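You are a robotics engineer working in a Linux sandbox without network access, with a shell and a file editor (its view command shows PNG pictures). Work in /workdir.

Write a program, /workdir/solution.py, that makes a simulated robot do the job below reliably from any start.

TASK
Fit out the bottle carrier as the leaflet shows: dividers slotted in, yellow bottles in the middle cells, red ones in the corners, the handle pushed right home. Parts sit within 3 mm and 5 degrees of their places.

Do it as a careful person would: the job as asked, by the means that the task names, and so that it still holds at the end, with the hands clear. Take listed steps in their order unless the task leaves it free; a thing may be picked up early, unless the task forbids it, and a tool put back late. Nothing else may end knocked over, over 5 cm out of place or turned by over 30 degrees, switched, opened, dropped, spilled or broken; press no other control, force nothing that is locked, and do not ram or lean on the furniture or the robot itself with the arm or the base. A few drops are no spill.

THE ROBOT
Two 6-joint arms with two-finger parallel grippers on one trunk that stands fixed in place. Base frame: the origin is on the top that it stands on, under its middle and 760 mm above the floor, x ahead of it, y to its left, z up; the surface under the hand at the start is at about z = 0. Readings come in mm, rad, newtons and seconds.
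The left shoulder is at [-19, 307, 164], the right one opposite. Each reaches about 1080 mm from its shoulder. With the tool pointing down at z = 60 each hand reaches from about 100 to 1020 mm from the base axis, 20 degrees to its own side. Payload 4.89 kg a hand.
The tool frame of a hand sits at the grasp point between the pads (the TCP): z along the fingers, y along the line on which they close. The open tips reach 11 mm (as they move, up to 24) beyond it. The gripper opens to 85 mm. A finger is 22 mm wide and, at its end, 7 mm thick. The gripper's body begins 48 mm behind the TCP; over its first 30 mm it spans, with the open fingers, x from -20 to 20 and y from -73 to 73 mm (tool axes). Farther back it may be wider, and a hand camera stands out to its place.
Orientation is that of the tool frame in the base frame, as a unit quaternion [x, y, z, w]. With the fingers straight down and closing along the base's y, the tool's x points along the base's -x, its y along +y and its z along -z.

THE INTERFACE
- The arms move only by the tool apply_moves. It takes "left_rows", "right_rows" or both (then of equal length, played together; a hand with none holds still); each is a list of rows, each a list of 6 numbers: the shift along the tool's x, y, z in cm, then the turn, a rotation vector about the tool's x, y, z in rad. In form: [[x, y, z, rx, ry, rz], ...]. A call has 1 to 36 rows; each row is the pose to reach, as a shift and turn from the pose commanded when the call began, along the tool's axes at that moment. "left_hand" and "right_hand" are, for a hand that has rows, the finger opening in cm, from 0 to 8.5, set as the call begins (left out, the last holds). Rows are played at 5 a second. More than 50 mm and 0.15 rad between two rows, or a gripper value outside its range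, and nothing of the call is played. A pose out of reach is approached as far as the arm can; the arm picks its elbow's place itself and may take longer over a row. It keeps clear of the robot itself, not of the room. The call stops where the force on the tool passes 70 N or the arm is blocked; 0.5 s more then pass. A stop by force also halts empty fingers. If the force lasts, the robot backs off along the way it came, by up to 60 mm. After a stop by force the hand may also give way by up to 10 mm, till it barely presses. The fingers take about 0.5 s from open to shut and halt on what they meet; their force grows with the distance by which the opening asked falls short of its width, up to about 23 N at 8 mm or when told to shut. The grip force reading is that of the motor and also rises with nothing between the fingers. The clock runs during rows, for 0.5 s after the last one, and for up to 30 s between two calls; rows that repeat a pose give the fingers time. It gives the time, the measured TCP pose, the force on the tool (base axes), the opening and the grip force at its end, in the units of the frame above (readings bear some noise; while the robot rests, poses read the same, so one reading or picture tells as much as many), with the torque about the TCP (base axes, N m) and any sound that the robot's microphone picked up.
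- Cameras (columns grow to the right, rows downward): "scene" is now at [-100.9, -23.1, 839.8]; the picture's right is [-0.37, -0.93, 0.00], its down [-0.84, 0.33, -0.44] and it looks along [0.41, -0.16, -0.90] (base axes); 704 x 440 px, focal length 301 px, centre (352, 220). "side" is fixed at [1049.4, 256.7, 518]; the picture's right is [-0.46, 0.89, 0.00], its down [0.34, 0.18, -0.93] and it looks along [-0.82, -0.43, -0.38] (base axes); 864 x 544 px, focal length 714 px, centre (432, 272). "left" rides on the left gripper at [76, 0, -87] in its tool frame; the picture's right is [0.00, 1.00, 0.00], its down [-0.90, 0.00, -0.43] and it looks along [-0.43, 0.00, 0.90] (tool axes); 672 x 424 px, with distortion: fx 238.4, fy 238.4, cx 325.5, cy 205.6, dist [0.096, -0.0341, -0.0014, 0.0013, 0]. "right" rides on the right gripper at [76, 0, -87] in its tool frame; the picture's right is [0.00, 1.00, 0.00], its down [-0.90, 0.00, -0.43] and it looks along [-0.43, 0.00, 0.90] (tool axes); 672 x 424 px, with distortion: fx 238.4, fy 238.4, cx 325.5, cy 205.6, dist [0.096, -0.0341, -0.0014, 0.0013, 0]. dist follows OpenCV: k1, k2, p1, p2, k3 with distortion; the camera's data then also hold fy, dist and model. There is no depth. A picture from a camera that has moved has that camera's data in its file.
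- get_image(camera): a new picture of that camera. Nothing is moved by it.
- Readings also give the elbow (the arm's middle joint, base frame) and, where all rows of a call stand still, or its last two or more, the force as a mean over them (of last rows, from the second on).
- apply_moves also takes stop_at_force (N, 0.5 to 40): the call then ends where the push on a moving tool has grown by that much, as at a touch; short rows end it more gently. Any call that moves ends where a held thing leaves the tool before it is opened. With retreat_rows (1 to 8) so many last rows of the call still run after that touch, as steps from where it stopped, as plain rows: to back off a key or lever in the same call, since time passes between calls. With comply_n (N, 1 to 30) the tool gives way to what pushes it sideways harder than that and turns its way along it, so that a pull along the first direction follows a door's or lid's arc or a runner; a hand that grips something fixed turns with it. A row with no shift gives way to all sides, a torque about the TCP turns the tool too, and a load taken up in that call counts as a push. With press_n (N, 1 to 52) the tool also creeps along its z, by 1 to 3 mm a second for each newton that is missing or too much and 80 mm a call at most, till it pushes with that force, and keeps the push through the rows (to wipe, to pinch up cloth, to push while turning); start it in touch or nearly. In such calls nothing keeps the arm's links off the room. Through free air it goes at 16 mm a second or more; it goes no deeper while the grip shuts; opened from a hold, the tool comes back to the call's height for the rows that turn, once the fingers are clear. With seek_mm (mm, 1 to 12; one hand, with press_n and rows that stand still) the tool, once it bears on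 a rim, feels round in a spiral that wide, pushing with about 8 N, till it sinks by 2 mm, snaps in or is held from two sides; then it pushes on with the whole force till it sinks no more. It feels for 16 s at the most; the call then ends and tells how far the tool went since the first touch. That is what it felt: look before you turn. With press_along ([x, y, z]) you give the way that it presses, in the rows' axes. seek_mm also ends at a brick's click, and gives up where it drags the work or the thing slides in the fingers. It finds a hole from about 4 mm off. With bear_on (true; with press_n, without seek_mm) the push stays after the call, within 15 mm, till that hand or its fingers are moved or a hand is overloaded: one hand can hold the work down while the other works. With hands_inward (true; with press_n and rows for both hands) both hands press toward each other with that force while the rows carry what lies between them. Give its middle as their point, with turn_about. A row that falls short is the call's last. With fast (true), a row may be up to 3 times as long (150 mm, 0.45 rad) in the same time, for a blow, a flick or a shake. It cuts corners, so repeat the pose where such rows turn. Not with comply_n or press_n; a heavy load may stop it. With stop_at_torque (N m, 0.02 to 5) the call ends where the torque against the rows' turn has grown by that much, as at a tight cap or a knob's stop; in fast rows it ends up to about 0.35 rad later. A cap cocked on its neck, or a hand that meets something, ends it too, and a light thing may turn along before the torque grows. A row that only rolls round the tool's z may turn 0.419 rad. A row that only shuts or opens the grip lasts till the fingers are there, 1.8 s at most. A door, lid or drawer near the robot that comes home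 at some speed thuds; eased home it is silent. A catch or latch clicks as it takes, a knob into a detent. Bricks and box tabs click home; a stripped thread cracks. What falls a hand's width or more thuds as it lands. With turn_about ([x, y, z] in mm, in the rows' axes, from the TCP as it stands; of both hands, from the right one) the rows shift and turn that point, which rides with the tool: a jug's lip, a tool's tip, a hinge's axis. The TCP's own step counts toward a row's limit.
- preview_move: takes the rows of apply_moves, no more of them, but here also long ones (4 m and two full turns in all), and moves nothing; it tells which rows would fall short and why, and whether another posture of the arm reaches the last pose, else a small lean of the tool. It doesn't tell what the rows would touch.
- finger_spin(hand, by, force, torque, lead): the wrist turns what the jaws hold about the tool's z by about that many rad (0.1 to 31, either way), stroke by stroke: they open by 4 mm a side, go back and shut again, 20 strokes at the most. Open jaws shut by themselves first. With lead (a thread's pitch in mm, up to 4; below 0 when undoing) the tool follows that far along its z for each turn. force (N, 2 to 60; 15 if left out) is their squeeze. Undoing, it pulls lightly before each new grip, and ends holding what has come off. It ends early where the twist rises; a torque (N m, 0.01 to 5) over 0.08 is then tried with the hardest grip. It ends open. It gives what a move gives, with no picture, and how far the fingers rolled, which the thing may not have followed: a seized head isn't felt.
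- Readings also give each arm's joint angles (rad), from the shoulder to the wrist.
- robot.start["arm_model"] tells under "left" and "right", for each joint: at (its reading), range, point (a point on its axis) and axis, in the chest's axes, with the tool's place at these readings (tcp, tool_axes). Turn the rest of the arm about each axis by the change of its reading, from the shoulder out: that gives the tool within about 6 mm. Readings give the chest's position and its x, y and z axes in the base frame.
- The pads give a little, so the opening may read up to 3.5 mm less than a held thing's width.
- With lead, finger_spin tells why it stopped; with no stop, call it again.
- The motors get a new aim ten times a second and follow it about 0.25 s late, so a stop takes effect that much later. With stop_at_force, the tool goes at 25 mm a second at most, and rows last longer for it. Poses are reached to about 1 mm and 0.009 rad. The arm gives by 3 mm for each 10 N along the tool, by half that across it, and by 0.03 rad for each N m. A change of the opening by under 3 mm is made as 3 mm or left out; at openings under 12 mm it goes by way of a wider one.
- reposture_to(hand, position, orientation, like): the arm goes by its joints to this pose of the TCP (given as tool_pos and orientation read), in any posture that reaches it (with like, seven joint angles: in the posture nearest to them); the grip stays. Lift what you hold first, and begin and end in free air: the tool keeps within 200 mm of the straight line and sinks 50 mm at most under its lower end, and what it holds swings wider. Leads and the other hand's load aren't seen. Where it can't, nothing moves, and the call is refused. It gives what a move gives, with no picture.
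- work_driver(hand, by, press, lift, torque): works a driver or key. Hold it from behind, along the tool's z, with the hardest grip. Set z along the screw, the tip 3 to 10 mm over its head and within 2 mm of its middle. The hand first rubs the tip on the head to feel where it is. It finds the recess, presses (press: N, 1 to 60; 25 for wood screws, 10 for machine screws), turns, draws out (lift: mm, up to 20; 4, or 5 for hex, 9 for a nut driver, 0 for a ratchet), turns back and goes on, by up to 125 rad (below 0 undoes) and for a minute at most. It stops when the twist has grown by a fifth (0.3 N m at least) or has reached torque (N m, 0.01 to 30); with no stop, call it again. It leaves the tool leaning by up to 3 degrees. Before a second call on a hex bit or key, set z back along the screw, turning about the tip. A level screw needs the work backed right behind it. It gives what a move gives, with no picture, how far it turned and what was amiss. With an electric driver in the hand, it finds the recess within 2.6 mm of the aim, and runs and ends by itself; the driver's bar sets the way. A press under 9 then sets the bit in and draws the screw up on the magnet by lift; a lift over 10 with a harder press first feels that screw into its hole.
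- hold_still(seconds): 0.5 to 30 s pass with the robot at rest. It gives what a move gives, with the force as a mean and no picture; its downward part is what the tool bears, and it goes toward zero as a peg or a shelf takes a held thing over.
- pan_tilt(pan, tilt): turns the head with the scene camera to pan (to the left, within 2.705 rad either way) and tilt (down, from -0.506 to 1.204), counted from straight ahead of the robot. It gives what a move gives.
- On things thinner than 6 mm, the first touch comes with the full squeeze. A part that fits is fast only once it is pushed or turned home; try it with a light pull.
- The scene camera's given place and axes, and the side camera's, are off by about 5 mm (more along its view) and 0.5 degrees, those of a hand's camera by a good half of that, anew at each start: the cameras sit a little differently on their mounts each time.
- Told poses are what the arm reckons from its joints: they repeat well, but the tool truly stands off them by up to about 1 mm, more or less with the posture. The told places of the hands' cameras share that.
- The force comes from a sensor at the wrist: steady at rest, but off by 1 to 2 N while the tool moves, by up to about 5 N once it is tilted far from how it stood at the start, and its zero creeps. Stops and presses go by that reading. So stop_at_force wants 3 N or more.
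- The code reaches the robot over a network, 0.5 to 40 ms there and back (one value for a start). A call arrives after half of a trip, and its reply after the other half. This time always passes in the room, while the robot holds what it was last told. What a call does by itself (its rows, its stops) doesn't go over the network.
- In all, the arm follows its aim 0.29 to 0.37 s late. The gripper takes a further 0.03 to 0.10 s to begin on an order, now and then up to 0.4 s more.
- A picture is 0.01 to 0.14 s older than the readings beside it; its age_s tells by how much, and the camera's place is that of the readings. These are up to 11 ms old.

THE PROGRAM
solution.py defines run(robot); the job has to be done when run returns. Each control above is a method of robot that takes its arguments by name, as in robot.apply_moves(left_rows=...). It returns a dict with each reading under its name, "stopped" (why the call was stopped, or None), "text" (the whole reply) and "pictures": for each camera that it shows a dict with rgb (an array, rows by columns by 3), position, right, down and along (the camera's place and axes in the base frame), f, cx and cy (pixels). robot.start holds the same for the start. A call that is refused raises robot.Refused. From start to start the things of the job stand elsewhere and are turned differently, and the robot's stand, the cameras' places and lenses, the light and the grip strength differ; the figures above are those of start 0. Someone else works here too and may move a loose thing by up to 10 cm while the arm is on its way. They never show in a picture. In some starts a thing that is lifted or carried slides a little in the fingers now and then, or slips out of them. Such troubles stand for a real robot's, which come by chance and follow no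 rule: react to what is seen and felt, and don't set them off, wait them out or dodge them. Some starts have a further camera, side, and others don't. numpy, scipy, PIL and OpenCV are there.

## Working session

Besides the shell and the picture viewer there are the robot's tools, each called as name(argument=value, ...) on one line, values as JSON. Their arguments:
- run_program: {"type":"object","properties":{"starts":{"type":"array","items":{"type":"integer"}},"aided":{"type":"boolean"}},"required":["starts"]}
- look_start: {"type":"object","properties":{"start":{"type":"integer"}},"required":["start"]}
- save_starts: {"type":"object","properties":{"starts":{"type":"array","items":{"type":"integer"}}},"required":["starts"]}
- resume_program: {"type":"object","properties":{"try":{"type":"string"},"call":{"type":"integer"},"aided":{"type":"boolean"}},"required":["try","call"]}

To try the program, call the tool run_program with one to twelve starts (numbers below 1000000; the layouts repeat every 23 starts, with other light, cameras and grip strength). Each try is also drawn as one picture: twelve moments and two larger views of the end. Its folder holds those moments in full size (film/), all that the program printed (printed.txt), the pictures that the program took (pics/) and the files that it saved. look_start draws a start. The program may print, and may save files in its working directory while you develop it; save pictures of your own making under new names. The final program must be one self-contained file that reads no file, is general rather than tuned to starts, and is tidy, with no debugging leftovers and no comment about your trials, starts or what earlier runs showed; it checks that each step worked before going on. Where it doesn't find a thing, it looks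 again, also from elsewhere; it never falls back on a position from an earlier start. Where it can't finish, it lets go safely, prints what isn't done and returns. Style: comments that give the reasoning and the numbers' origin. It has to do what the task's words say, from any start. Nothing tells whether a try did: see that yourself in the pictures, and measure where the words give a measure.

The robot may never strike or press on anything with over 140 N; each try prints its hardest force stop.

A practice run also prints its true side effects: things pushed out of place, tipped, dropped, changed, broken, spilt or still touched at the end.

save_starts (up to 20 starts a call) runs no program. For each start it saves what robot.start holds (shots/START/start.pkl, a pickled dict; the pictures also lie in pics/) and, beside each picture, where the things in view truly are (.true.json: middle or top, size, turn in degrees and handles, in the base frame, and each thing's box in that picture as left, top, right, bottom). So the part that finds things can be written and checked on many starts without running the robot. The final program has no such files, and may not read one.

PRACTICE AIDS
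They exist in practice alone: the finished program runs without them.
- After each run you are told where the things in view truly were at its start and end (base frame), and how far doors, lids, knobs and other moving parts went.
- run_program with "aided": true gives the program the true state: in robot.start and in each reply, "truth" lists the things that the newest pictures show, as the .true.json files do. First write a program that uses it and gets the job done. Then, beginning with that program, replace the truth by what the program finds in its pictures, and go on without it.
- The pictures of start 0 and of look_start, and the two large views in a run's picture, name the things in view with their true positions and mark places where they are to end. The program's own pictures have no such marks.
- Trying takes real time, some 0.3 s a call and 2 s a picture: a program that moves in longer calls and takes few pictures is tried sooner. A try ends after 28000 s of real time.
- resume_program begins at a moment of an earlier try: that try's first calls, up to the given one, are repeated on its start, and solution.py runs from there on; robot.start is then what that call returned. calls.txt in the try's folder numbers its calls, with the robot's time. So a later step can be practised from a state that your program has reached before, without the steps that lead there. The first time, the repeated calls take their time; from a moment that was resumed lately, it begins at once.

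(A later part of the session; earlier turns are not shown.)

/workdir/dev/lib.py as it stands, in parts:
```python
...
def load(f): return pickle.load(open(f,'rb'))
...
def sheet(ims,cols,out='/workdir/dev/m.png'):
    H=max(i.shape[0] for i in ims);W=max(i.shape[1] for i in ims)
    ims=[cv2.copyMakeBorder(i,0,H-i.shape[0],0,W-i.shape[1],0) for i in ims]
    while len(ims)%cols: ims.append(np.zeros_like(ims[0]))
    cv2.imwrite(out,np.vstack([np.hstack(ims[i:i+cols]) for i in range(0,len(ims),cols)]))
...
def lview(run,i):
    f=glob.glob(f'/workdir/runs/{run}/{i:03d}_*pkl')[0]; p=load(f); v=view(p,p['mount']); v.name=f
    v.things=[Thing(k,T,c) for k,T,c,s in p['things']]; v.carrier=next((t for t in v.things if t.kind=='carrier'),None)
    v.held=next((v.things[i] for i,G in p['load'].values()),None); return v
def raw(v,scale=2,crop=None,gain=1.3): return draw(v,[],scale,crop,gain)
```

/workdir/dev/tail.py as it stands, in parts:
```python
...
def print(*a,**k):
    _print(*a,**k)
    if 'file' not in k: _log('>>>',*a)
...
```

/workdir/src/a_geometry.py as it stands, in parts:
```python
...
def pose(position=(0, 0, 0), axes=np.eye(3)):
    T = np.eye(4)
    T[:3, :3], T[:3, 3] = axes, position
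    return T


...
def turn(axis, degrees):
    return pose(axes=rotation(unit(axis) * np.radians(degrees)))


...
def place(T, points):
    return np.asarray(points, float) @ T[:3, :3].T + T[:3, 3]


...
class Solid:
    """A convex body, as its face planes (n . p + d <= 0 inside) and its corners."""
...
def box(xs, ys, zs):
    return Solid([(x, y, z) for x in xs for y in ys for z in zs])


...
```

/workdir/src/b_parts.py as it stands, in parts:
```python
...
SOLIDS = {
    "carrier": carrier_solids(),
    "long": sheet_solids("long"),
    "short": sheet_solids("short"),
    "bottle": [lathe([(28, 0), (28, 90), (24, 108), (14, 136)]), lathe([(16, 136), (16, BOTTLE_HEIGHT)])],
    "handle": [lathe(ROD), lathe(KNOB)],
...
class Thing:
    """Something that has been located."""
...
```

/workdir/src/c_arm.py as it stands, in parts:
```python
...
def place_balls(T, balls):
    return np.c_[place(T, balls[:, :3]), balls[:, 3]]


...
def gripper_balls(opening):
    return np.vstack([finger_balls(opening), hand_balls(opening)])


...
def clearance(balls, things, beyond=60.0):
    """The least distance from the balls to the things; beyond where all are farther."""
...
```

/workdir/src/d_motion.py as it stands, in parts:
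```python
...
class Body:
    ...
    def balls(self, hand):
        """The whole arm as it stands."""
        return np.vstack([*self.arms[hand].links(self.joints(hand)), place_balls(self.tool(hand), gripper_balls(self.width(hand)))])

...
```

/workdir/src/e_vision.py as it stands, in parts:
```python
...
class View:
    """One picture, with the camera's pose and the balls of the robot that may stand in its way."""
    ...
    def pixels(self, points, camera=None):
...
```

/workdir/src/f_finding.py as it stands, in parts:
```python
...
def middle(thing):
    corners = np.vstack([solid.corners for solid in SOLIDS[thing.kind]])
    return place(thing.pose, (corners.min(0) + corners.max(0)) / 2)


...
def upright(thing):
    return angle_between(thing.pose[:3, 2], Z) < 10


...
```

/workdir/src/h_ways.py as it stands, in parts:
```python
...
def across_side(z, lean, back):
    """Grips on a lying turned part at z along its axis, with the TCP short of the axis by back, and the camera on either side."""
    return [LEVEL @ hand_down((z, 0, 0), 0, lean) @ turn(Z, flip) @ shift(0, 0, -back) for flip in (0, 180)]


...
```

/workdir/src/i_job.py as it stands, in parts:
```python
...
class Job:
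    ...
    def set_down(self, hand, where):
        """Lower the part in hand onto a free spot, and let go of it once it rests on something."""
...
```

View /workdir/dev/m.png

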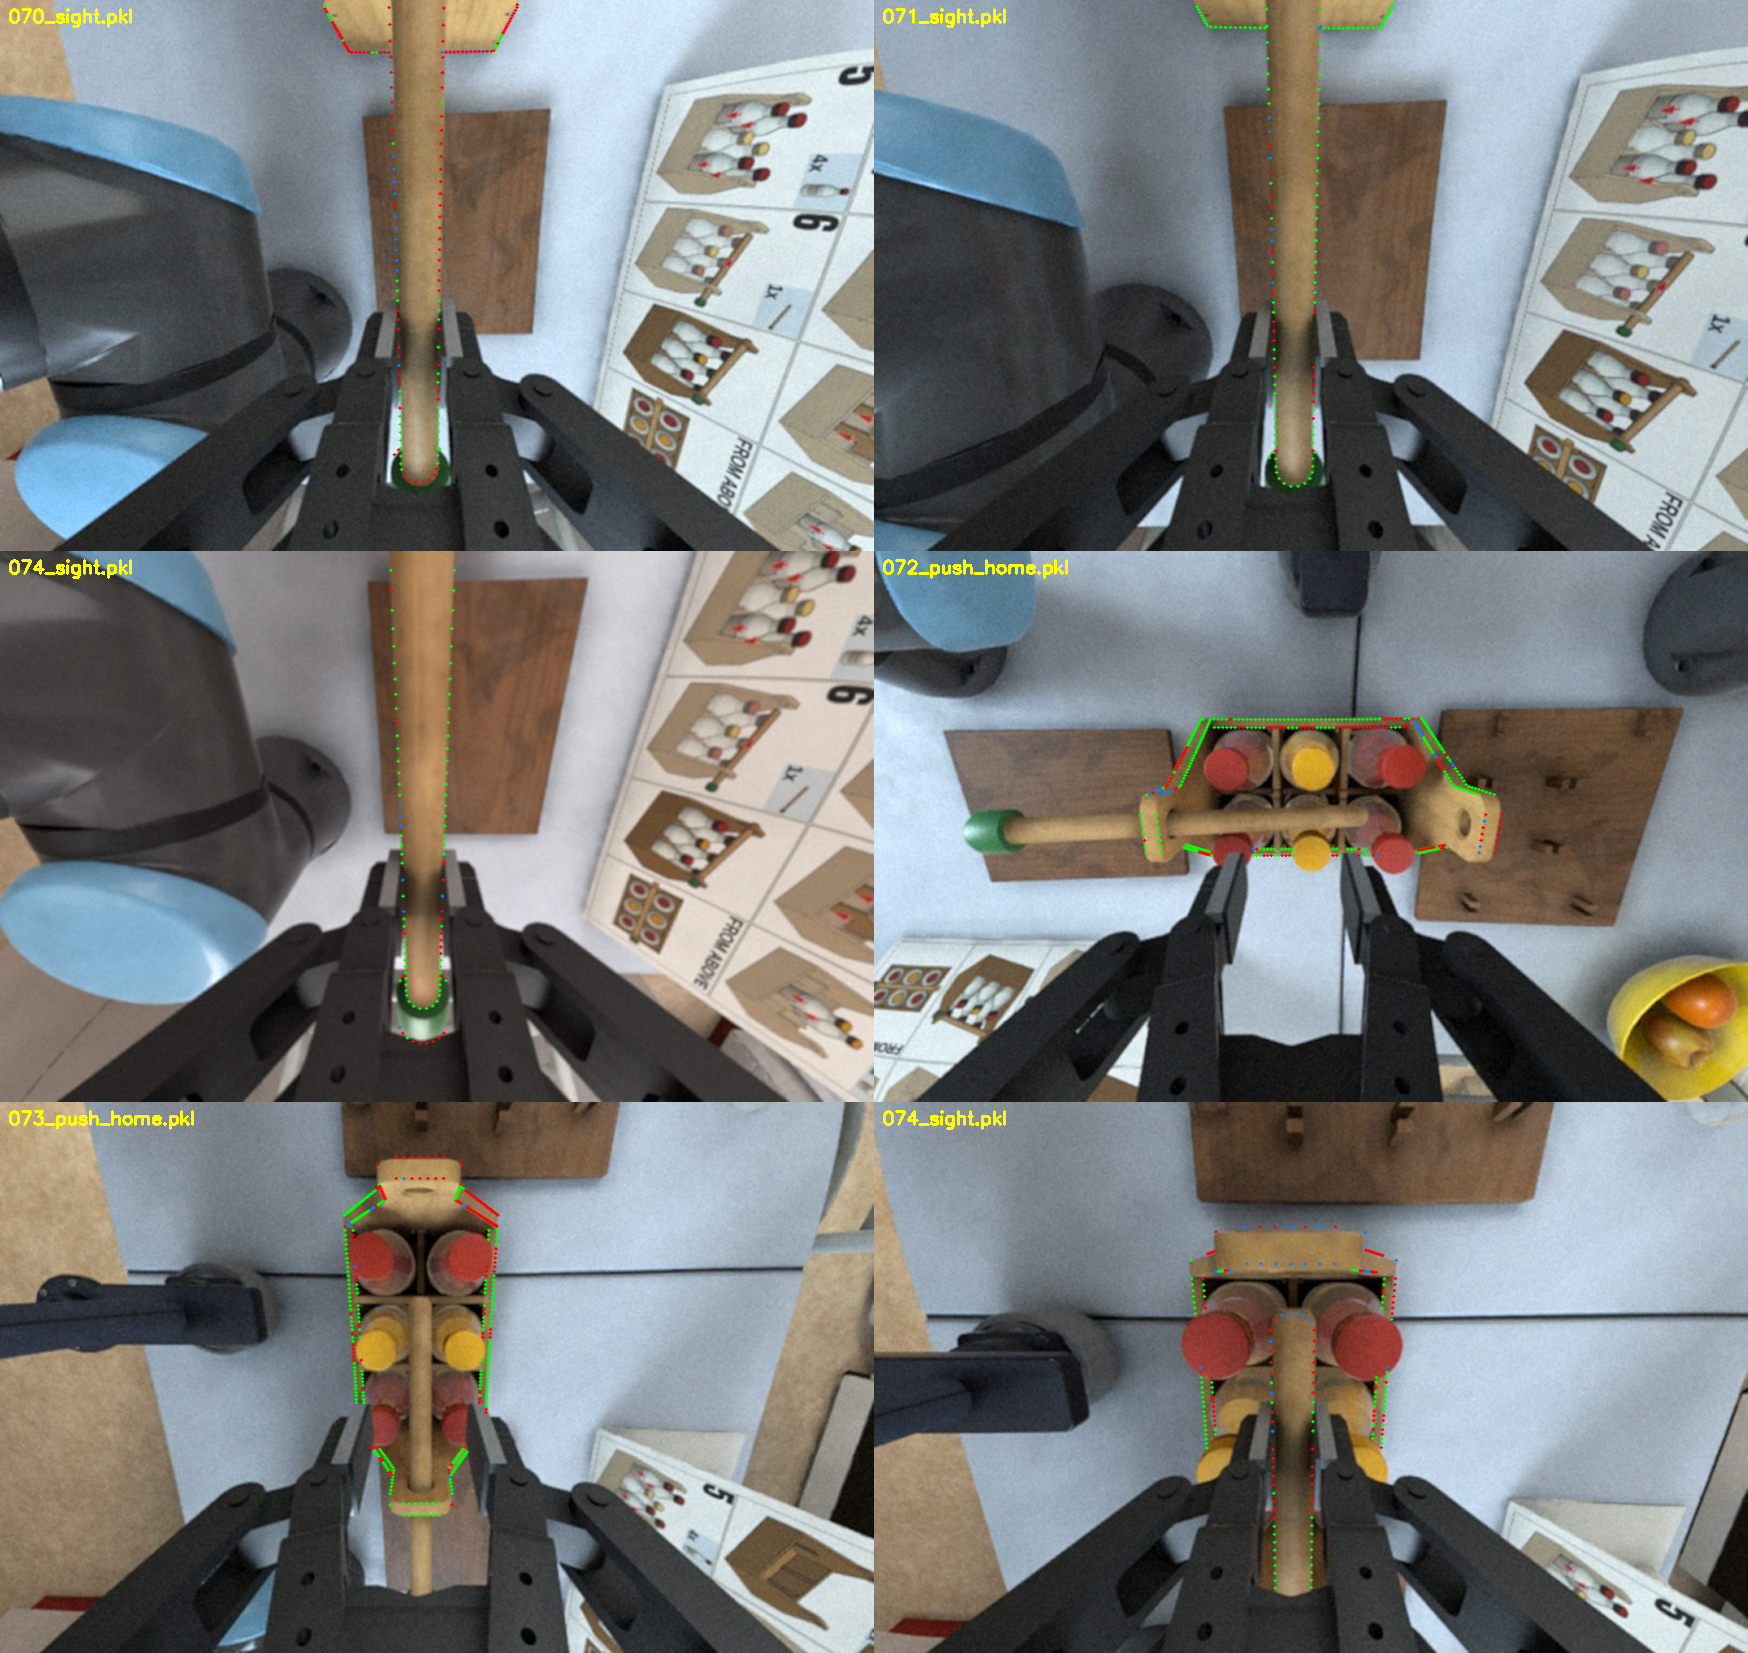

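```bash
cd /workdir; grep -n ">>>\|STEP\|CHOSE" runs/015_start6/log.txt | cut -c1-170 | head -60; grep -n "stand_up" runs/015_start6/log.txt | cut -c1-200 | head -60
```

```text
111:=== STEP ('long', None) [0.0, 0.0, 8.0]
112:CHOSE long [377.0, 158.0, 53.0] 7.4 ('left', [0.0, 0.0, 74.0], 'lean', 15.0) cpu 92
156:=== STEP ('short', None) [33.0, 0.0, 8.0]
157:CHOSE short [250.0, 83.0, 62.0] 5.5 ('left', [-25.0, 0.0, 97.0], 'lean', 25.0) cpu 94
158:CHOSE short [254.0, 173.0, 62.0] 5.4 ('left', [-25.0, 0.0, 97.0], 'lean', 25.0) cpu 94
201:=== STEP ('short', None) [-33.0, 0.0, 8.0]
202:CHOSE short [254.0, 172.0, 62.0] 5.4 ('left', [-25.0, 0.0, 97.0], 'lean', 25.0) cpu 95
255:=== STEP ('bottle', 'yellow') [0.0, 33.0, 8.0]
256:CHOSE bottle [223.0, -321.0, 99.0] 12.0 ('right', [0.0, 0.0, 163.0], 'lean', 0.0) cpu 96
296:=== STEP ('bottle', 'yellow') [0.0, -33.0, 8.0]
297:CHOSE bottle [303.0, -497.0, 98.0] 12.0 ('right', [0.0, 0.0, 163.0], 'lean', 0.0) cpu 98
333:=== STEP ('bottle', 'red') [66.0, 33.0, 8.0]
334:CHOSE bottle [222.0, -408.0, 98.0] 9.8 ('right', [0.0, 0.0, 163.0], 'lean', 20.0) cpu 101
376:=== STEP ('bottle', 'red') [66.0, -33.0, 8.0]
377:CHOSE bottle [318.0, -410.0, 98.0] 11.7 ('right', [0.0, 0.0, 163.0], 'lean', 0.0) cpu 102
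420:=== STEP ('bottle', 'red') [-66.0, 33.0, 8.0]
421:CHOSE bottle [221.0, -498.0, 97.0] 10.5 ('right', [0.0, 0.0, 163.0], 'lean', 10.0) cpu 106
431:>>> The red bottle: it slipped from the fingers. Looking again.
476:CHOSE bottle [221.0, -500.0, 97.0] 10.5 ('right', [0.0, 0.0, 163.0], 'lean', 10.0) cpu 113
513:=== STEP ('bottle', 'red') [-66.0, -33.0, 8.0]
514:CHOSE bottle [435.0, -372.0, 28.0] 10.0 ('right', [-3.0, 0.0, 47.0], 'lean', 30.0) cpu 115
522:>>> The red bottle: the fingers met something on their way down. Looking again.
566:CHOSE bottle [435.0, -372.0, 28.0] 10.0 ('right', [-3.0, 0.0, 47.0], 'lean', 30.0) cpu 121
575:>>> The red bottle: the fingers met something on their way down. Looking again.
632:CHOSE bottle [434.0, -371.0, 28.0] 10.0 ('right', [-3.0, 0.0, 47.0], 'lean', 30.0) cpu 135
657:CHOSE bottle [303.0, -495.0, 99.0] 11.9 ('right', [0.0, 0.0, 163.0], 'lean', 0.0) cpu 137
693:=== STEP ('handle', None) [-117.0, 0.0, 199.0]
694:CHOSE handle [149.0, 164.0, 31.0] 3.4 ('left', [-12.0, 0.0, 158.0], 'lean', 10.0) cpu 139
733:>>> The handle: the carrier is not where it was. Looking again.
785:CHOSE handle [148.0, 164.0, 31.0] 3.4 ('left', [-12.0, 0.0, 158.0], 'lean', 10.0) cpu 144
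823:>>> The handle: the carrier is not where it was. Looking again.
875:CHOSE handle [149.0, 166.0, 31.0] 3.4 ('left', [-12.0, 0.0, 158.0], 'lean', 10.0) cpu 149
913:>>> The handle: the carrier is not where it was. Looking again.
965:CHOSE handle [148.0, 166.0, 31.0] 3.4 ('left', [-12.0, 0.0, 158.0], 'lean', 10.0) cpu 155
1003:>>> The handle: the carrier is not where it was. Looking again.
1055:CHOSE handle [148.0, 168.0, 31.0] 3.4 ('left', [-12.0, 0.0, 158.0], 'lean', 10.0) cpu 160
1093:>>> The handle: the carrier is not where it was. Looking again.
1145:>>> Stopped: the handle could not be put in.
1146:>>> Not done: handle.
515:  r t669.8 n11 f p[423.5, -338.5, 266.0] F[-0.6, -0.9, 0.3] M[0.11, -0.08, -0.05] w74.1 travel<take<stand_up 
516:PIC 083_review right review<take<stand_up cpu 115
518:  r t678.7 n11 f8.0 p[424.8, -332.0, 85.5] F[-0.7, -0.8, -0.2] M[0.12, -0.06, -0.05] w74.1 take<stand_up<fetch 
519:PIC 084_review right review<take<stand_up cpu 115
521:  r t682.0 n8 f8.0 p[426.2, -334.3, 44.8] F[-0.2, -1.0, 0.9] M[0.1, -0.02, -0.01] w74.1 take<stand_up<fetch stopped in row 7 (right hand): TOUCH
568:  r t739.5 n18 f p[424.4, -338.1, 268.3] F[-0.3, -1.5, 0.1] M[0.2, -0.03, -0.01] w74.1 travel<take<stand_up 
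569:PIC 094_review right review<take<stand_up cpu 121
571:  r t748.4 n11 f8.0 p[426.1, -332.5, 86.5] F[-0.5, -1.6, 0.4] M[0.19, -0.04, -0.05] w74.1 take<stand_up<fetch 
572:PIC 095_review right review<take<stand_up cpu 121
574:  r t752.0 n8 f8.0 p[426.7, -334.7, 37.5] F[-0.9, -0.9, 0.4] M[0.1, -0.1, -0.06] w74.1 take<stand_up<fetch stopped in row 8 (right hand): TOUCH
634:  r t827.5 n18 f p[424.2, -336.3, 268.3] F[-0.1, -1.1, 0.3] M[0.14, -0.02, -0.01] w74.1 travel<take<stand_up 
635:PIC 109_review right review<take<stand_up cpu 135
637:  r t836.4 n11 f8.0 p[426.9, -332.5, 86.3] F[-0.7, -1.9, 0.3] M[0.23, -0.07, -0.06] w74.1 take<stand_up<fetch 
638:PIC 110_review right review<take<stand_up cpu 136
640:  r t840.3 n8 f8.0 p[426.8, -335.0, 31.6] F[-2.9, -1.5, 4.6] M[0.11, -0.42, -0.07] w74.1 take<stand_up<fetch 
642:  r t844.1 n7 f p[427.3, -334.3, 70.1] F[0.0, -1.1, -3.6] M[0.17, 0.02, -0.01] w54.9 lift<stand_up<fetch 
643:  r t846.9 n10 f p[427.5, -334.5, 269.7] F[-0.3, -1.2, -4.1] M[0.22, -0.01, -0.02] w54.9 lift<stand_up<fetch 
645:PIC 111_set_down right set_down<stand_up<fetch cpu 136
648:  r t864.8 n11 f8.0 p[302.5, -501.3, 89.1] F[0.3, -2.8, -2.7] M[0.06, 0.07, 0.13] w54.9 set_down<stand_up<fetch 
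649:PIC 112_set_down right set_down<stand_up<fetch cpu 136
652:  r t867.5 n7 f8.0 p[301.6, -500.5, 65.2] F[1.2, -3.3, -3.3] M[0.18, 0.11, 0.22] w54.9 set_down<stand_up<fetch stopped in row 7 (right hand): TOUCH
654:  r t871.3 n7 f p[292.3, -552.6, 94.4] F[1.3, -2.8, 0.9] M[0.12, 0.1, 0.23] w80.1 set_down<stand_up<fetch 
655:  r t873.2 n6 f p[292.4, -552.3, 144.7] F[1.0, -3.1, 1.5] M[0.07, 0.12, 0.2] w80.1 rise<set_down<stand_up 
656:  r t875.2 n6 f p[292.7, -553.0, 267.5] F[0.0, -2.4, 1.5] M[0.02, 0.03, 0.06] w80.1 rise<set_down<stand_up 
```

```bash
cd /workdir; sed -n 420,434p runs/015_start6/log.txt | cut -c1-220; sed -n 514,522p runs/015_start6/log.txt | cut -c1-200;  cat > /tmp/v.py <<'EOF'
import sys; sys.path.insert(0,'/workdir/dev')
from lib import *
ims=[]
for run,i in (('015_start6',83),('015_start6',84),('015_start6',110),('015_start6',112)):
    v=lview(run,i); ims.append(raw(v,1.3))
sheet(ims,2)
v=lview('015_start6',84)
for t in v.p['truth']: print(t['name'],t['centre'],t.get('size'),t.get('yaw'),t.get('tilt'))
EOF
python /tmp/v.py
```

```text
=== STEP ('bottle', 'red') [-66.0, 33.0, 8.0]
CHOSE bottle [221.0, -498.0, 97.0] 10.5 ('right', [0.0, 0.0, 163.0], 'lean', 10.0) cpu 106
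  r t557.1 n33 f p[220.6, -497.8, 267.2] F[-0.7, 0.1, 0.2] M[0.0, -0.07, -0.01] w52.5 travel<take<fetch 
PIC 066_review right review<take<fetch cpu 106
      fit bottle s0.61 n114 [1.5, -0.2, -0.1] sd[0.18, 0.23, 0.47] ERR[-0.7, -0.3, 0.1] tilt 0/0.0 refit
  r t560.1 n7 f8.0 p[222.2, -498.2, 232.4] F[0.4, -0.8, 0.0] M[0.1, 0.07, 0.01] w52.5 take<fetch<_step 
PIC 067_review right review<take<fetch cpu 106
      fit bottle s0.56 n116 [-0.2, 0.2, -0.1] sd[0.15, 0.22, 0.44] ERR[-0.8, -0.1, -0.1] tilt 0/0.0 refit
  r t564.0 n8 f8.0 p[222.3, -498.0, 177.6] F[0.4, -0.1, 0.0] M[0.02, 0.08, 0.02] w52.5 take<fetch<_step 
  r t565.7 n4 f p[222.4, -497.9, 177.8] F[-0.1, 0.2, 3.2] M[0.11, -0.01, 0.0] w26.5 grip<shut<take 
  r t567.5 n7 f p[222.6, -498.0, 217.0] F[-0.1, -0.3, -0.4] M[0.06, 0.01, -0.02] w0.0 lift<fetch<_step stopped in row 7 (right hand): the held thing left the tool; the commanded pose is now the measured one
>>> The red bottle: it slipped from the fingers. Looking again.
  r t569.4 n4 f p[222.6, -498.1, 217.1] F[0.1, -0.2, -0.6] M[0.05, 0.03, -0.02] w49.7 grip<let_go<_step 
  r t571.3 n6 f p[222.2, -497.6, 266.8] F[-0.5, -0.2, 0.3] M[0.02, -0.06, -0.01] w49.7 rise<let_go<_step 
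  r t572.8 n4 f p[222.3, -498.0, 267.8] F[-0.8, -0.3, -0.1] M[0.04, -0.09, -0.02] w49.7 rise<let_go<_step 
CHOSE bottle [435.0, -372.0, 28.0] 10.0 ('right', [-3.0, 0.0, 47.0], 'lean', 30.0) cpu 115
  r t669.8 n11 f p[423.5, -338.5, 266.0] F[-0.6, -0.9, 0.3] M[0.11, -0.08, -0.05] w74.1 travel<take<stand_up 
PIC 083_review right review<take<stand_up cpu 115
      fit bottle s0.68 n124 [1.9, 5.3, -0.3, -0.6] sd[0.24, 0.27, 0.47, 0.26] ERR[0.6, -1.6, 0.1] tilt 90/90.0 refit
  r t678.7 n11 f8.0 p[424.8, -332.0, 85.5] F[-0.7, -0.8, -0.2] M[0.12, -0.06, -0.05] w74.1 take<stand_up<fetch 
PIC 084_review right review<take<stand_up cpu 115
      fit bottle s0.55 n90 [0.5, -2.1, -0.7, -0.0] sd[0.2, 0.16, 0.32, 0.29] ERR[1.1, -3.7, -0.6] tilt 90/90.0 refit
  r t682.0 n8 f8.0 p[426.2, -334.3, 44.8] F[-0.2, -1.0, 0.9] M[0.1, -0.02, -0.01] w74.1 take<stand_up<fetch stopped in row 7 (right hand): TOUCH
>>> The red bottle: the fingers met something on their way down. Looking again.
long divider [223.0, -118.0, 46.0] [191.0, 6.0, 75.0] -90.0 0
short divider [224.0, -84.0, 54.0] [125.0, 6.0, 92.0] 0.0 0
short divider [223.0, -150.0, 54.0] [125.0, 6.0, 92.0] 0.0 0
carrier handle [149.0, 164.0, 31.0] [26.0, 26.0, 242.0] 178.0 90
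small red bottle [189.0, -182.0, 91.0] [56.0, 56.0, 165.0] -48.0 0
small yellow bottle [190.0, -117.0, 91.0] [56.0, 56.0, 165.0] -9.0 0
small red bottle [436.0, -365.0, 28.0] [56.0, 56.0, 165.0] -162.0 90
small red bottle [256.0, -52.0, 91.0] [56.0, 56.0, 165.0] -95.0 0
small yellow bottle [255.0, -117.0, 91.0] [56.0, 56.0, 165.0] -46.0 0
small red bottle [256.0, -183.0, 91.0] [56.0, 56.0, 165.0] -14.0 0
bottle carrier leaflet [561.0, -445.0, 133.0] [420.0, 193.0, 265.0] -89.0 0
bottle board [270.0, -409.0, 7.0] [250.0, 190.0, 14.0] -90.0 0
bottle carrier [223.0, -117.0, 110.0] [212.0, 142.0, 220.0] -90.0 0
```

View /workdir/dev/m.png

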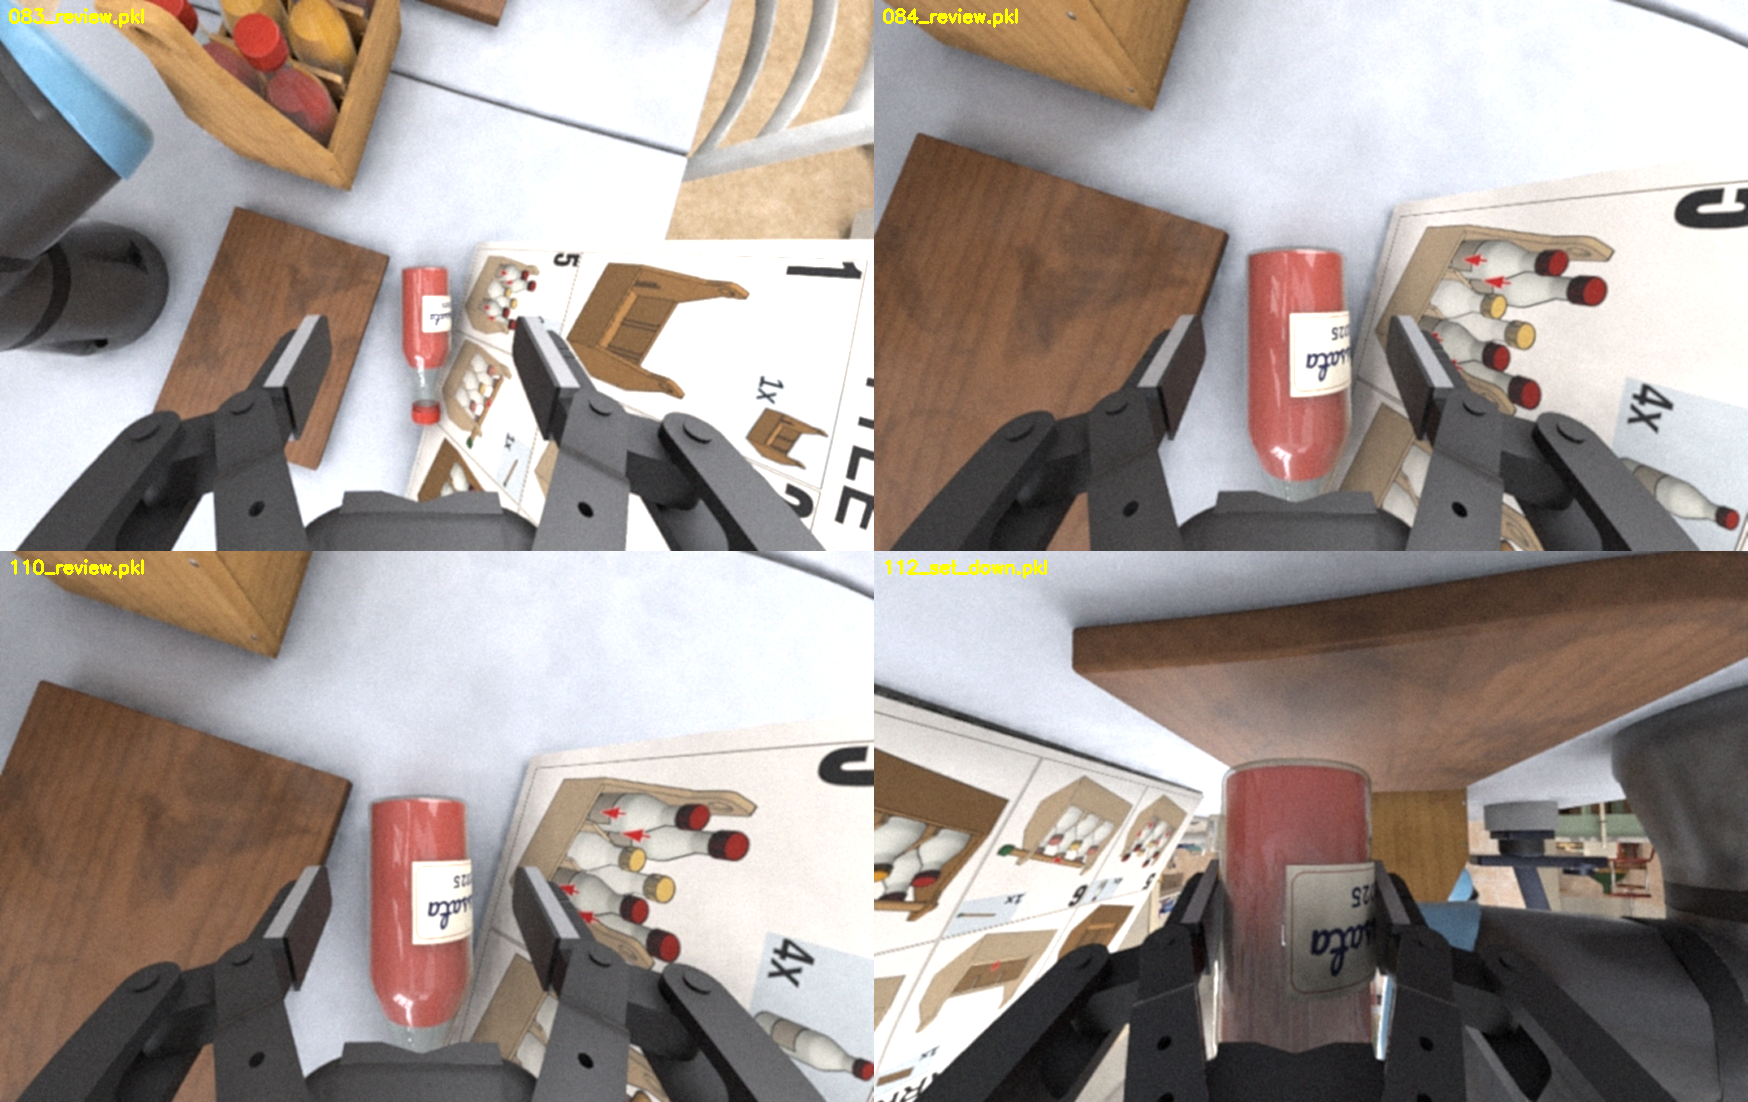

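```bash
cd /workdir; cat > /tmp/v.py <<'EOF'
import sys; sys.path.insert(0,'/workdir/dev')
from lib import *
import json
ims=[]
st=pickle.load(open('/workdir/shots/6/start.pkl','rb'))
print(st['pictures'].keys())
vs=[lview('015_start6',83),lview('015_start6',112),lview('015_start6',1)]
L=[t for t in vs[0].p['truth'] if 'leaflet' in t['name']][0]; print(L)
for i in (94,109,112,125):
    print(i,[ (t['centre'],t['yaw']) for t in lview('015_start6',i).p['truth'] if 'leaflet' in t['name']])
if 'side' in st['pictures']:
    p=st['pictures']['side']; v=View(p,np.eye(4),np.zeros((0,4))); v.p=p; v.name='side'; vs.append(v)
T=pose(L['centre'])@turn(Z,L['yaw']); s=np.array(L['size'])/2
for v in vs:
    im=raw(v,1.3)
    def line(a,b,c):
        P=v.pixels(place(T,np.linspace(np.multiply(a,s),np.multiply(b,s),30)))*1.3
        cv2.polylines(im,[np.rint(P).astype(np.int32)],False,c,1,cv2.LINE_AA)
    for x in (-1,1):
        line((x,-1,-1),(x,1,1),(0,255,0)); line((x,-1,-1),(x,0,1),(0,0,255)); line((x,-1,-1),(x,1,-1),(255,0,0))
    line((-1,-1,-1),(1,-1,-1),(255,0,0)); line((-1,1,1),(1,1,1),(0,255,0)); line((-1,0,1),(1,0,1),(0,0,255))
    ims.append(im)
sheet(ims,2)
EOF
python /tmp/v.py
```

```text
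dict_keys(['scene', 'right', 'left', 'side'])
{'name': 'bottle carrier leaflet', 'centre': [561.0, -445.0, 133.0], 'size': [420.0, 193.0, 265.0], 'yaw': -89.0, 'tilt': 0, 'foot_top_z': [0.0, 265.0]}
94 [([563.0, -445.0, 133.0], -90.0)]
109 [([566.0, -445.0, 133.0], -90.0)]
112 [([567.0, -445.0, 133.0], -90.0)]
125 [([567.0, -445.0, 133.0], -90.0)]
```

View /workdir/dev/m.png

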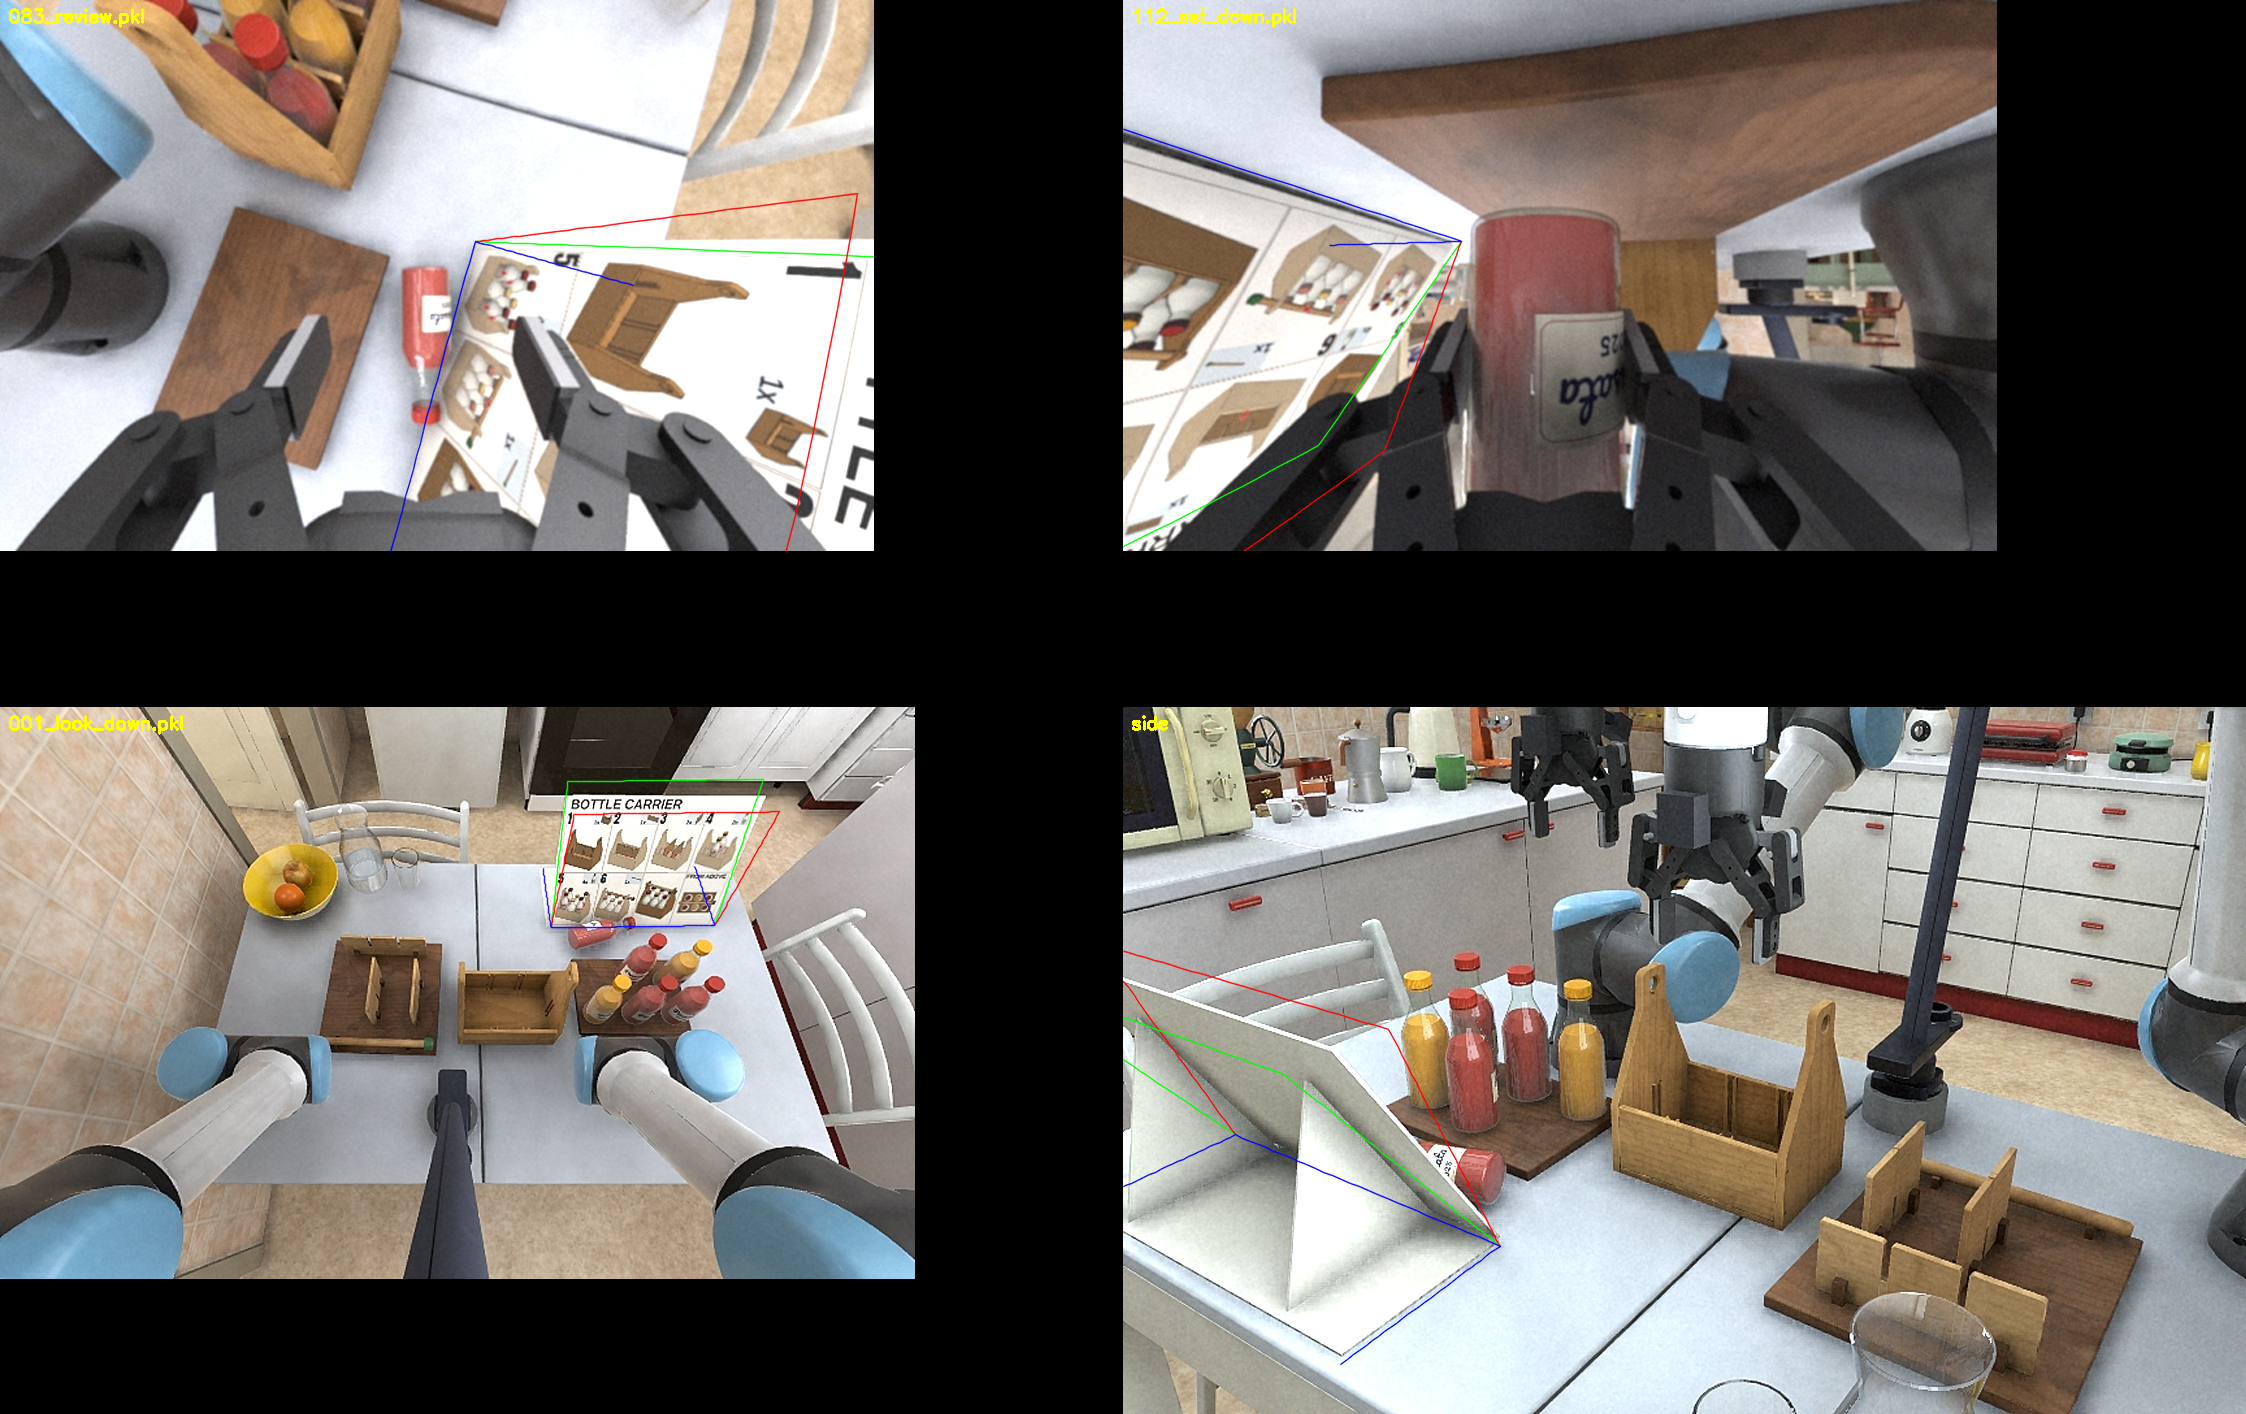

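```bash
cd /workdir; cat > /tmp/v.py <<'EOF'
import sys; sys.path.insert(0,'/workdir/dev')
from lib import *
SOLIDS['leaflet']=[Solid([(x,y,z) for x in(-210,210) for y,z in ((-96.5,0),(-96.5,3),(96.5,0),(56,265),(60,265))])]
SOLIDS['board']=[box((-125,125),(-95,95),(0,14))]
for run,i in (('015_start6',83),('015_start15',None)):
    if i is None:
        i=[int(os.path.basename(f)[:3]) for f in sorted(glob.glob(f'/workdir/runs/{run}/*set_down.pkl'))][0]-2
    v=lview(run,i); tr=v.p['truth']
    L=[t for t in tr if 'leaflet' in t['name']][0]; B=[t for t in tr if t['name']=='bottle board'][0]
    lf=Thing('leaflet',pose((*L['centre'][:2],0))@turn(Z,L['yaw'])); bd=Thing('board',pose((*B['centre'][:2],0))@turn(Z,B['yaw']))
    b=[t for t in v.things if t.kind=='bottle' and not upright(t)][0]; tb=[t for t in tr if 'red' in t['name'] and t['tilt']>45][0]
    b.pose=pose(np.array(tb['centre'])-middle(b))@b.pose
    print(run,L['centre'],tb['centre'],b.pose[:3,2])
    for z,lean,back,op in ((45,30,4,74),(45,30,8,68),(40,30,8,68),(40,25,8,68),(35,25,8,68),(45,30,10,68)):
        for g in across_side(z,lean,back)[:1]:
            out=[]
            for spin in (-20,-10,0,10,15,20):
                T=b.pose@turn(Z,spin)@g; balls=place_balls(T,gripper_balls(op))
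                out.append(f"{spin}: L{clearance(balls,[lf]):.0f} B{clearance(balls,[bd]):.0f} T{(balls[:,2]-balls[:,3]).min():.0f} zx{T[0,2]:.2f}")
            print(z,lean,back,op,' | '.join(out))
EOF
python /tmp/v.py; grep -n "stand_up\|set_down" runs/015_start15/log.txt | head -24 | cut -c1-200
```

```text
015_start6 [561.0, -445.0, 133.0] [436.0, -365.0, 28.0] [ 0.3  -0.95  0.  ]
45 30 4 74 -20: L-23 B24 T1 zx-0.43 | -10: L-15 B20 T7 zx-0.29 | 0: L-5 B16 T14 zx-0.15 | 10: L5 B12 T7 zx-0.01 | 15: L7 B11 T4 zx0.06 | 20: L9 B12 T1 zx0.13
45 30 8 68 -20: L-23 B27 T4 zx-0.43 | -10: L-12 B24 T10 zx-0.29 | 0: L-2 B19 T16 zx-0.15 | 10: L8 B15 T10 zx-0.01 | 15: L10 B14 T7 zx0.06 | 20: L12 B15 T4 zx0.13
40 30 8 68 -20: L-21 B26 T4 zx-0.43 | -10: L-11 B22 T10 zx-0.29 | 0: L-1 B18 T16 zx-0.15 | 10: L9 B14 T10 zx-0.01 | 15: L11 B13 T7 zx0.06 | 20: L13 B13 T4 zx0.13
40 25 8 68 -20: L-19 B26 T4 zx-0.42 | -10: L-9 B23 T10 zx-0.28 | 0: L1 B18 T16 zx-0.13 | 10: L9 B14 T10 zx0.02 | 15: L11 B13 T7 zx0.10 | 20: L13 B13 T4 zx0.17
35 25 8 68 -20: L-18 B25 T4 zx-0.42 | -10: L-8 B21 T10 zx-0.28 | 0: L2 B17 T16 zx-0.13 | 10: L10 B13 T10 zx0.02 | 15: L12 B12 T7 zx0.10 | 20: L14 B12 T4 zx0.17
45 30 10 68 -20: L-23 B29 T5 zx-0.43 | -10: L-11 B25 T11 zx-0.29 | 0: L-2 B21 T18 zx-0.15 | 10: L9 B16 T11 zx-0.01 | 15: L11 B15 T8 zx0.06 | 20: L13 B14 T5 zx0.13
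015_start15 [548.0, -391.0, 133.0] [365.0, -137.0, 28.0] [0.69 0.72 0.  ]
45 30 4 74 -20: L60 B24 T1 zx-0.13 | -10: L60 B18 T7 zx-0.24 | 0: L60 B13 T14 zx-0.34 | 10: L54 B10 T7 zx-0.45 | 15: L47 B10 T4 zx-0.51 | 20: L41 B11 T1 zx-0.56
45 30 8 68 -20: L60 B27 T4 zx-0.13 | -10: L60 B21 T10 zx-0.24 | 0: L60 B16 T16 zx-0.34 | 10: L55 B13 T10 zx-0.45 | 15: L48 B13 T7 zx-0.51 | 20: L41 B14 T4 zx-0.56
40 30 8 68 -20: L60 B24 T4 zx-0.13 | -10: L60 B19 T10 zx-0.24 | 0: L60 B14 T16 zx-0.34 | 10: L58 B10 T10 zx-0.45 | 15: L51 B9 T7 zx-0.51 | 20: L44 B10 T4 zx-0.56
40 25 8 68 -20: L60 B24 T4 zx-0.07 | -10: L60 B19 T10 zx-0.18 | 0: L60 B13 T16 zx-0.29 | 10: L60 B10 T10 zx-0.41 | 15: L56 B9 T7 zx-0.46 | 20: L49 B10 T4 zx-0.52
35 25 8 68 -20: L60 B22 T4 zx-0.07 | -10: L60 B17 T10 zx-0.18 | 0: L60 B11 T16 zx-0.29 | 10: L60 B7 T10 zx-0.41 | 15: L59 B6 T7 zx-0.46 | 20: L52 B7 T4 zx-0.52
45 30 10 68 -20: L60 B29 T5 zx-0.13 | -10: L60 B23 T11 zx-0.24 | 0: L60 B18 T18 zx-0.34 | 10: L55 B15 T11 zx-0.45 | 15: L48 B14 T8 zx-0.51 | 20: L41 B14 T5 zx-0.56
409:  r t490.0 n18 f p[350.5, -150.5, 268.4] F[-0.7, -0.7, -0.7] M[-0.04, -0.03, -0.01] w74.0 travel<take<stand_up 
410:PIC 062_review right review<take<stand_up cpu 41
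413:  r t498.9 n11 f8.0 p[350.8, -151.6, 84.3] F[-0.7, -1.4, 0.1] M[0.1, -0.07, -0.04] w74.0 take<stand_up<fetch 
414:PIC 063_review right review<take<stand_up cpu 41
417:  r t502.7 n8 f8.0 p[351.7, -150.5, 28.6] F[-0.3, -0.9, 0.2] M[0.05, -0.04, -0.04] w74.0 take<stand_up<fetch 
419:  r t506.4 n7 f p[351.9, -150.8, 68.0] F[-0.4, -1.4, -4.6] M[0.06, -0.01, -0.08] w55.1 lift<stand_up<fetch 
420:  r t509.0 n10 f p[352.4, -150.5, 269.0] F[-0.7, -1.3, -4.6] M[0.06, -0.04, -0.06] w55.1 lift<stand_up<fetch 
421:  r t514.5 n24 f p[316.4, -420.5, 301.1] F[0.1, -1.5, -1.5] M[0.34, 0.02, -0.01] w55.1 travel<carry<set_down 
422:PIC 064_set_down right set_down<stand_up<fetch cpu 41
426:  r t524.1 n11 f8.0 p[317.0, -420.8, 101.6] F[0.3, -1.9, -1.3] M[0.39, 0.04, -0.03] w55.1 set_down<stand_up<fetch 
427:PIC 065_set_down right set_down<stand_up<fetch cpu 41
430:  r t526.7 n7 f8.0 p[317.3, -421.7, 78.4] F[0.2, -1.5, -1.4] M[0.35, 0.03, -0.02] w55.1 set_down<stand_up<fetch stopped in row 7 (right hand): TOUCH
431:  r t528.4 n4 f p[317.3, -421.7, 78.4] F[0.1, -2.0, 2.4] M[0.35, 0.02, 0.0] w80.3 grip<release<set_down 
432:  r t530.4 n7 f p[309.0, -374.5, 114.7] F[0.3, -2.0, 2.1] M[0.32, 0.01, -0.03] w80.3 set_down<stand_up<fetch 
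433:  r t532.2 n6 f p[309.0, -374.5, 163.9] F[0.2, -1.7, 2.0] M[0.27, 0.02, -0.04] w80.3 rise<set_down<stand_up 
434:  r t534.1 n6 f p[308.3, -374.3, 268.5] F[0.4, -1.9, 2.6] M[0.37, 0.06, -0.07] w80.3 rise<set_down<stand_up 
516:  l t620.8 n15 f p[164.7, 163.9, 267.0] F[-0.2, 1.1, -2.5] M[-0.22, -0.14, -0.05] w15.5 travel<carry<set_down 
517:PIC 080_set_down left set_down<let_go<_step cpu 44
521:  l t630.3 n11 f8.0 p[164.8, 163.0, 67.3] F[-0.8, 0.4, -2.1] M[-0.12, -0.18, 0.0] w15.5 set_down<let_go<_step 
522:PIC 081_set_down left set_down<let_go<_step cpu 44
525:  l t633.0 n7 f8.0 p[163.8, 161.7, 42.7] F[-1.2, 0.5, -0.4] M[-0.27, -0.19, -0.04] w15.5 set_down<let_go<_step stopped in row 7 (left hand): TOUCH
526:  l t634.6 n4 f p[163.8, 161.8, 42.7] F[-0.9, 1.5, -1.8] M[-0.25, -0.21, -0.05] w40.0 grip<release<set_down 
527:  l t636.6 n7 f p[148.2, 161.4, 100.2] F[-0.8, 1.0, -3.0] M[-0.16, -0.25, -0.05] w40.0 set_down<let_go<_step 
528:  l t638.5 n6 f p[148.2, 161.4, 150.2] F[-0.4, 0.6, -2.5] M[-0.11, -0.17, -0.01] w40.0 rise<set_down<let_go 
```

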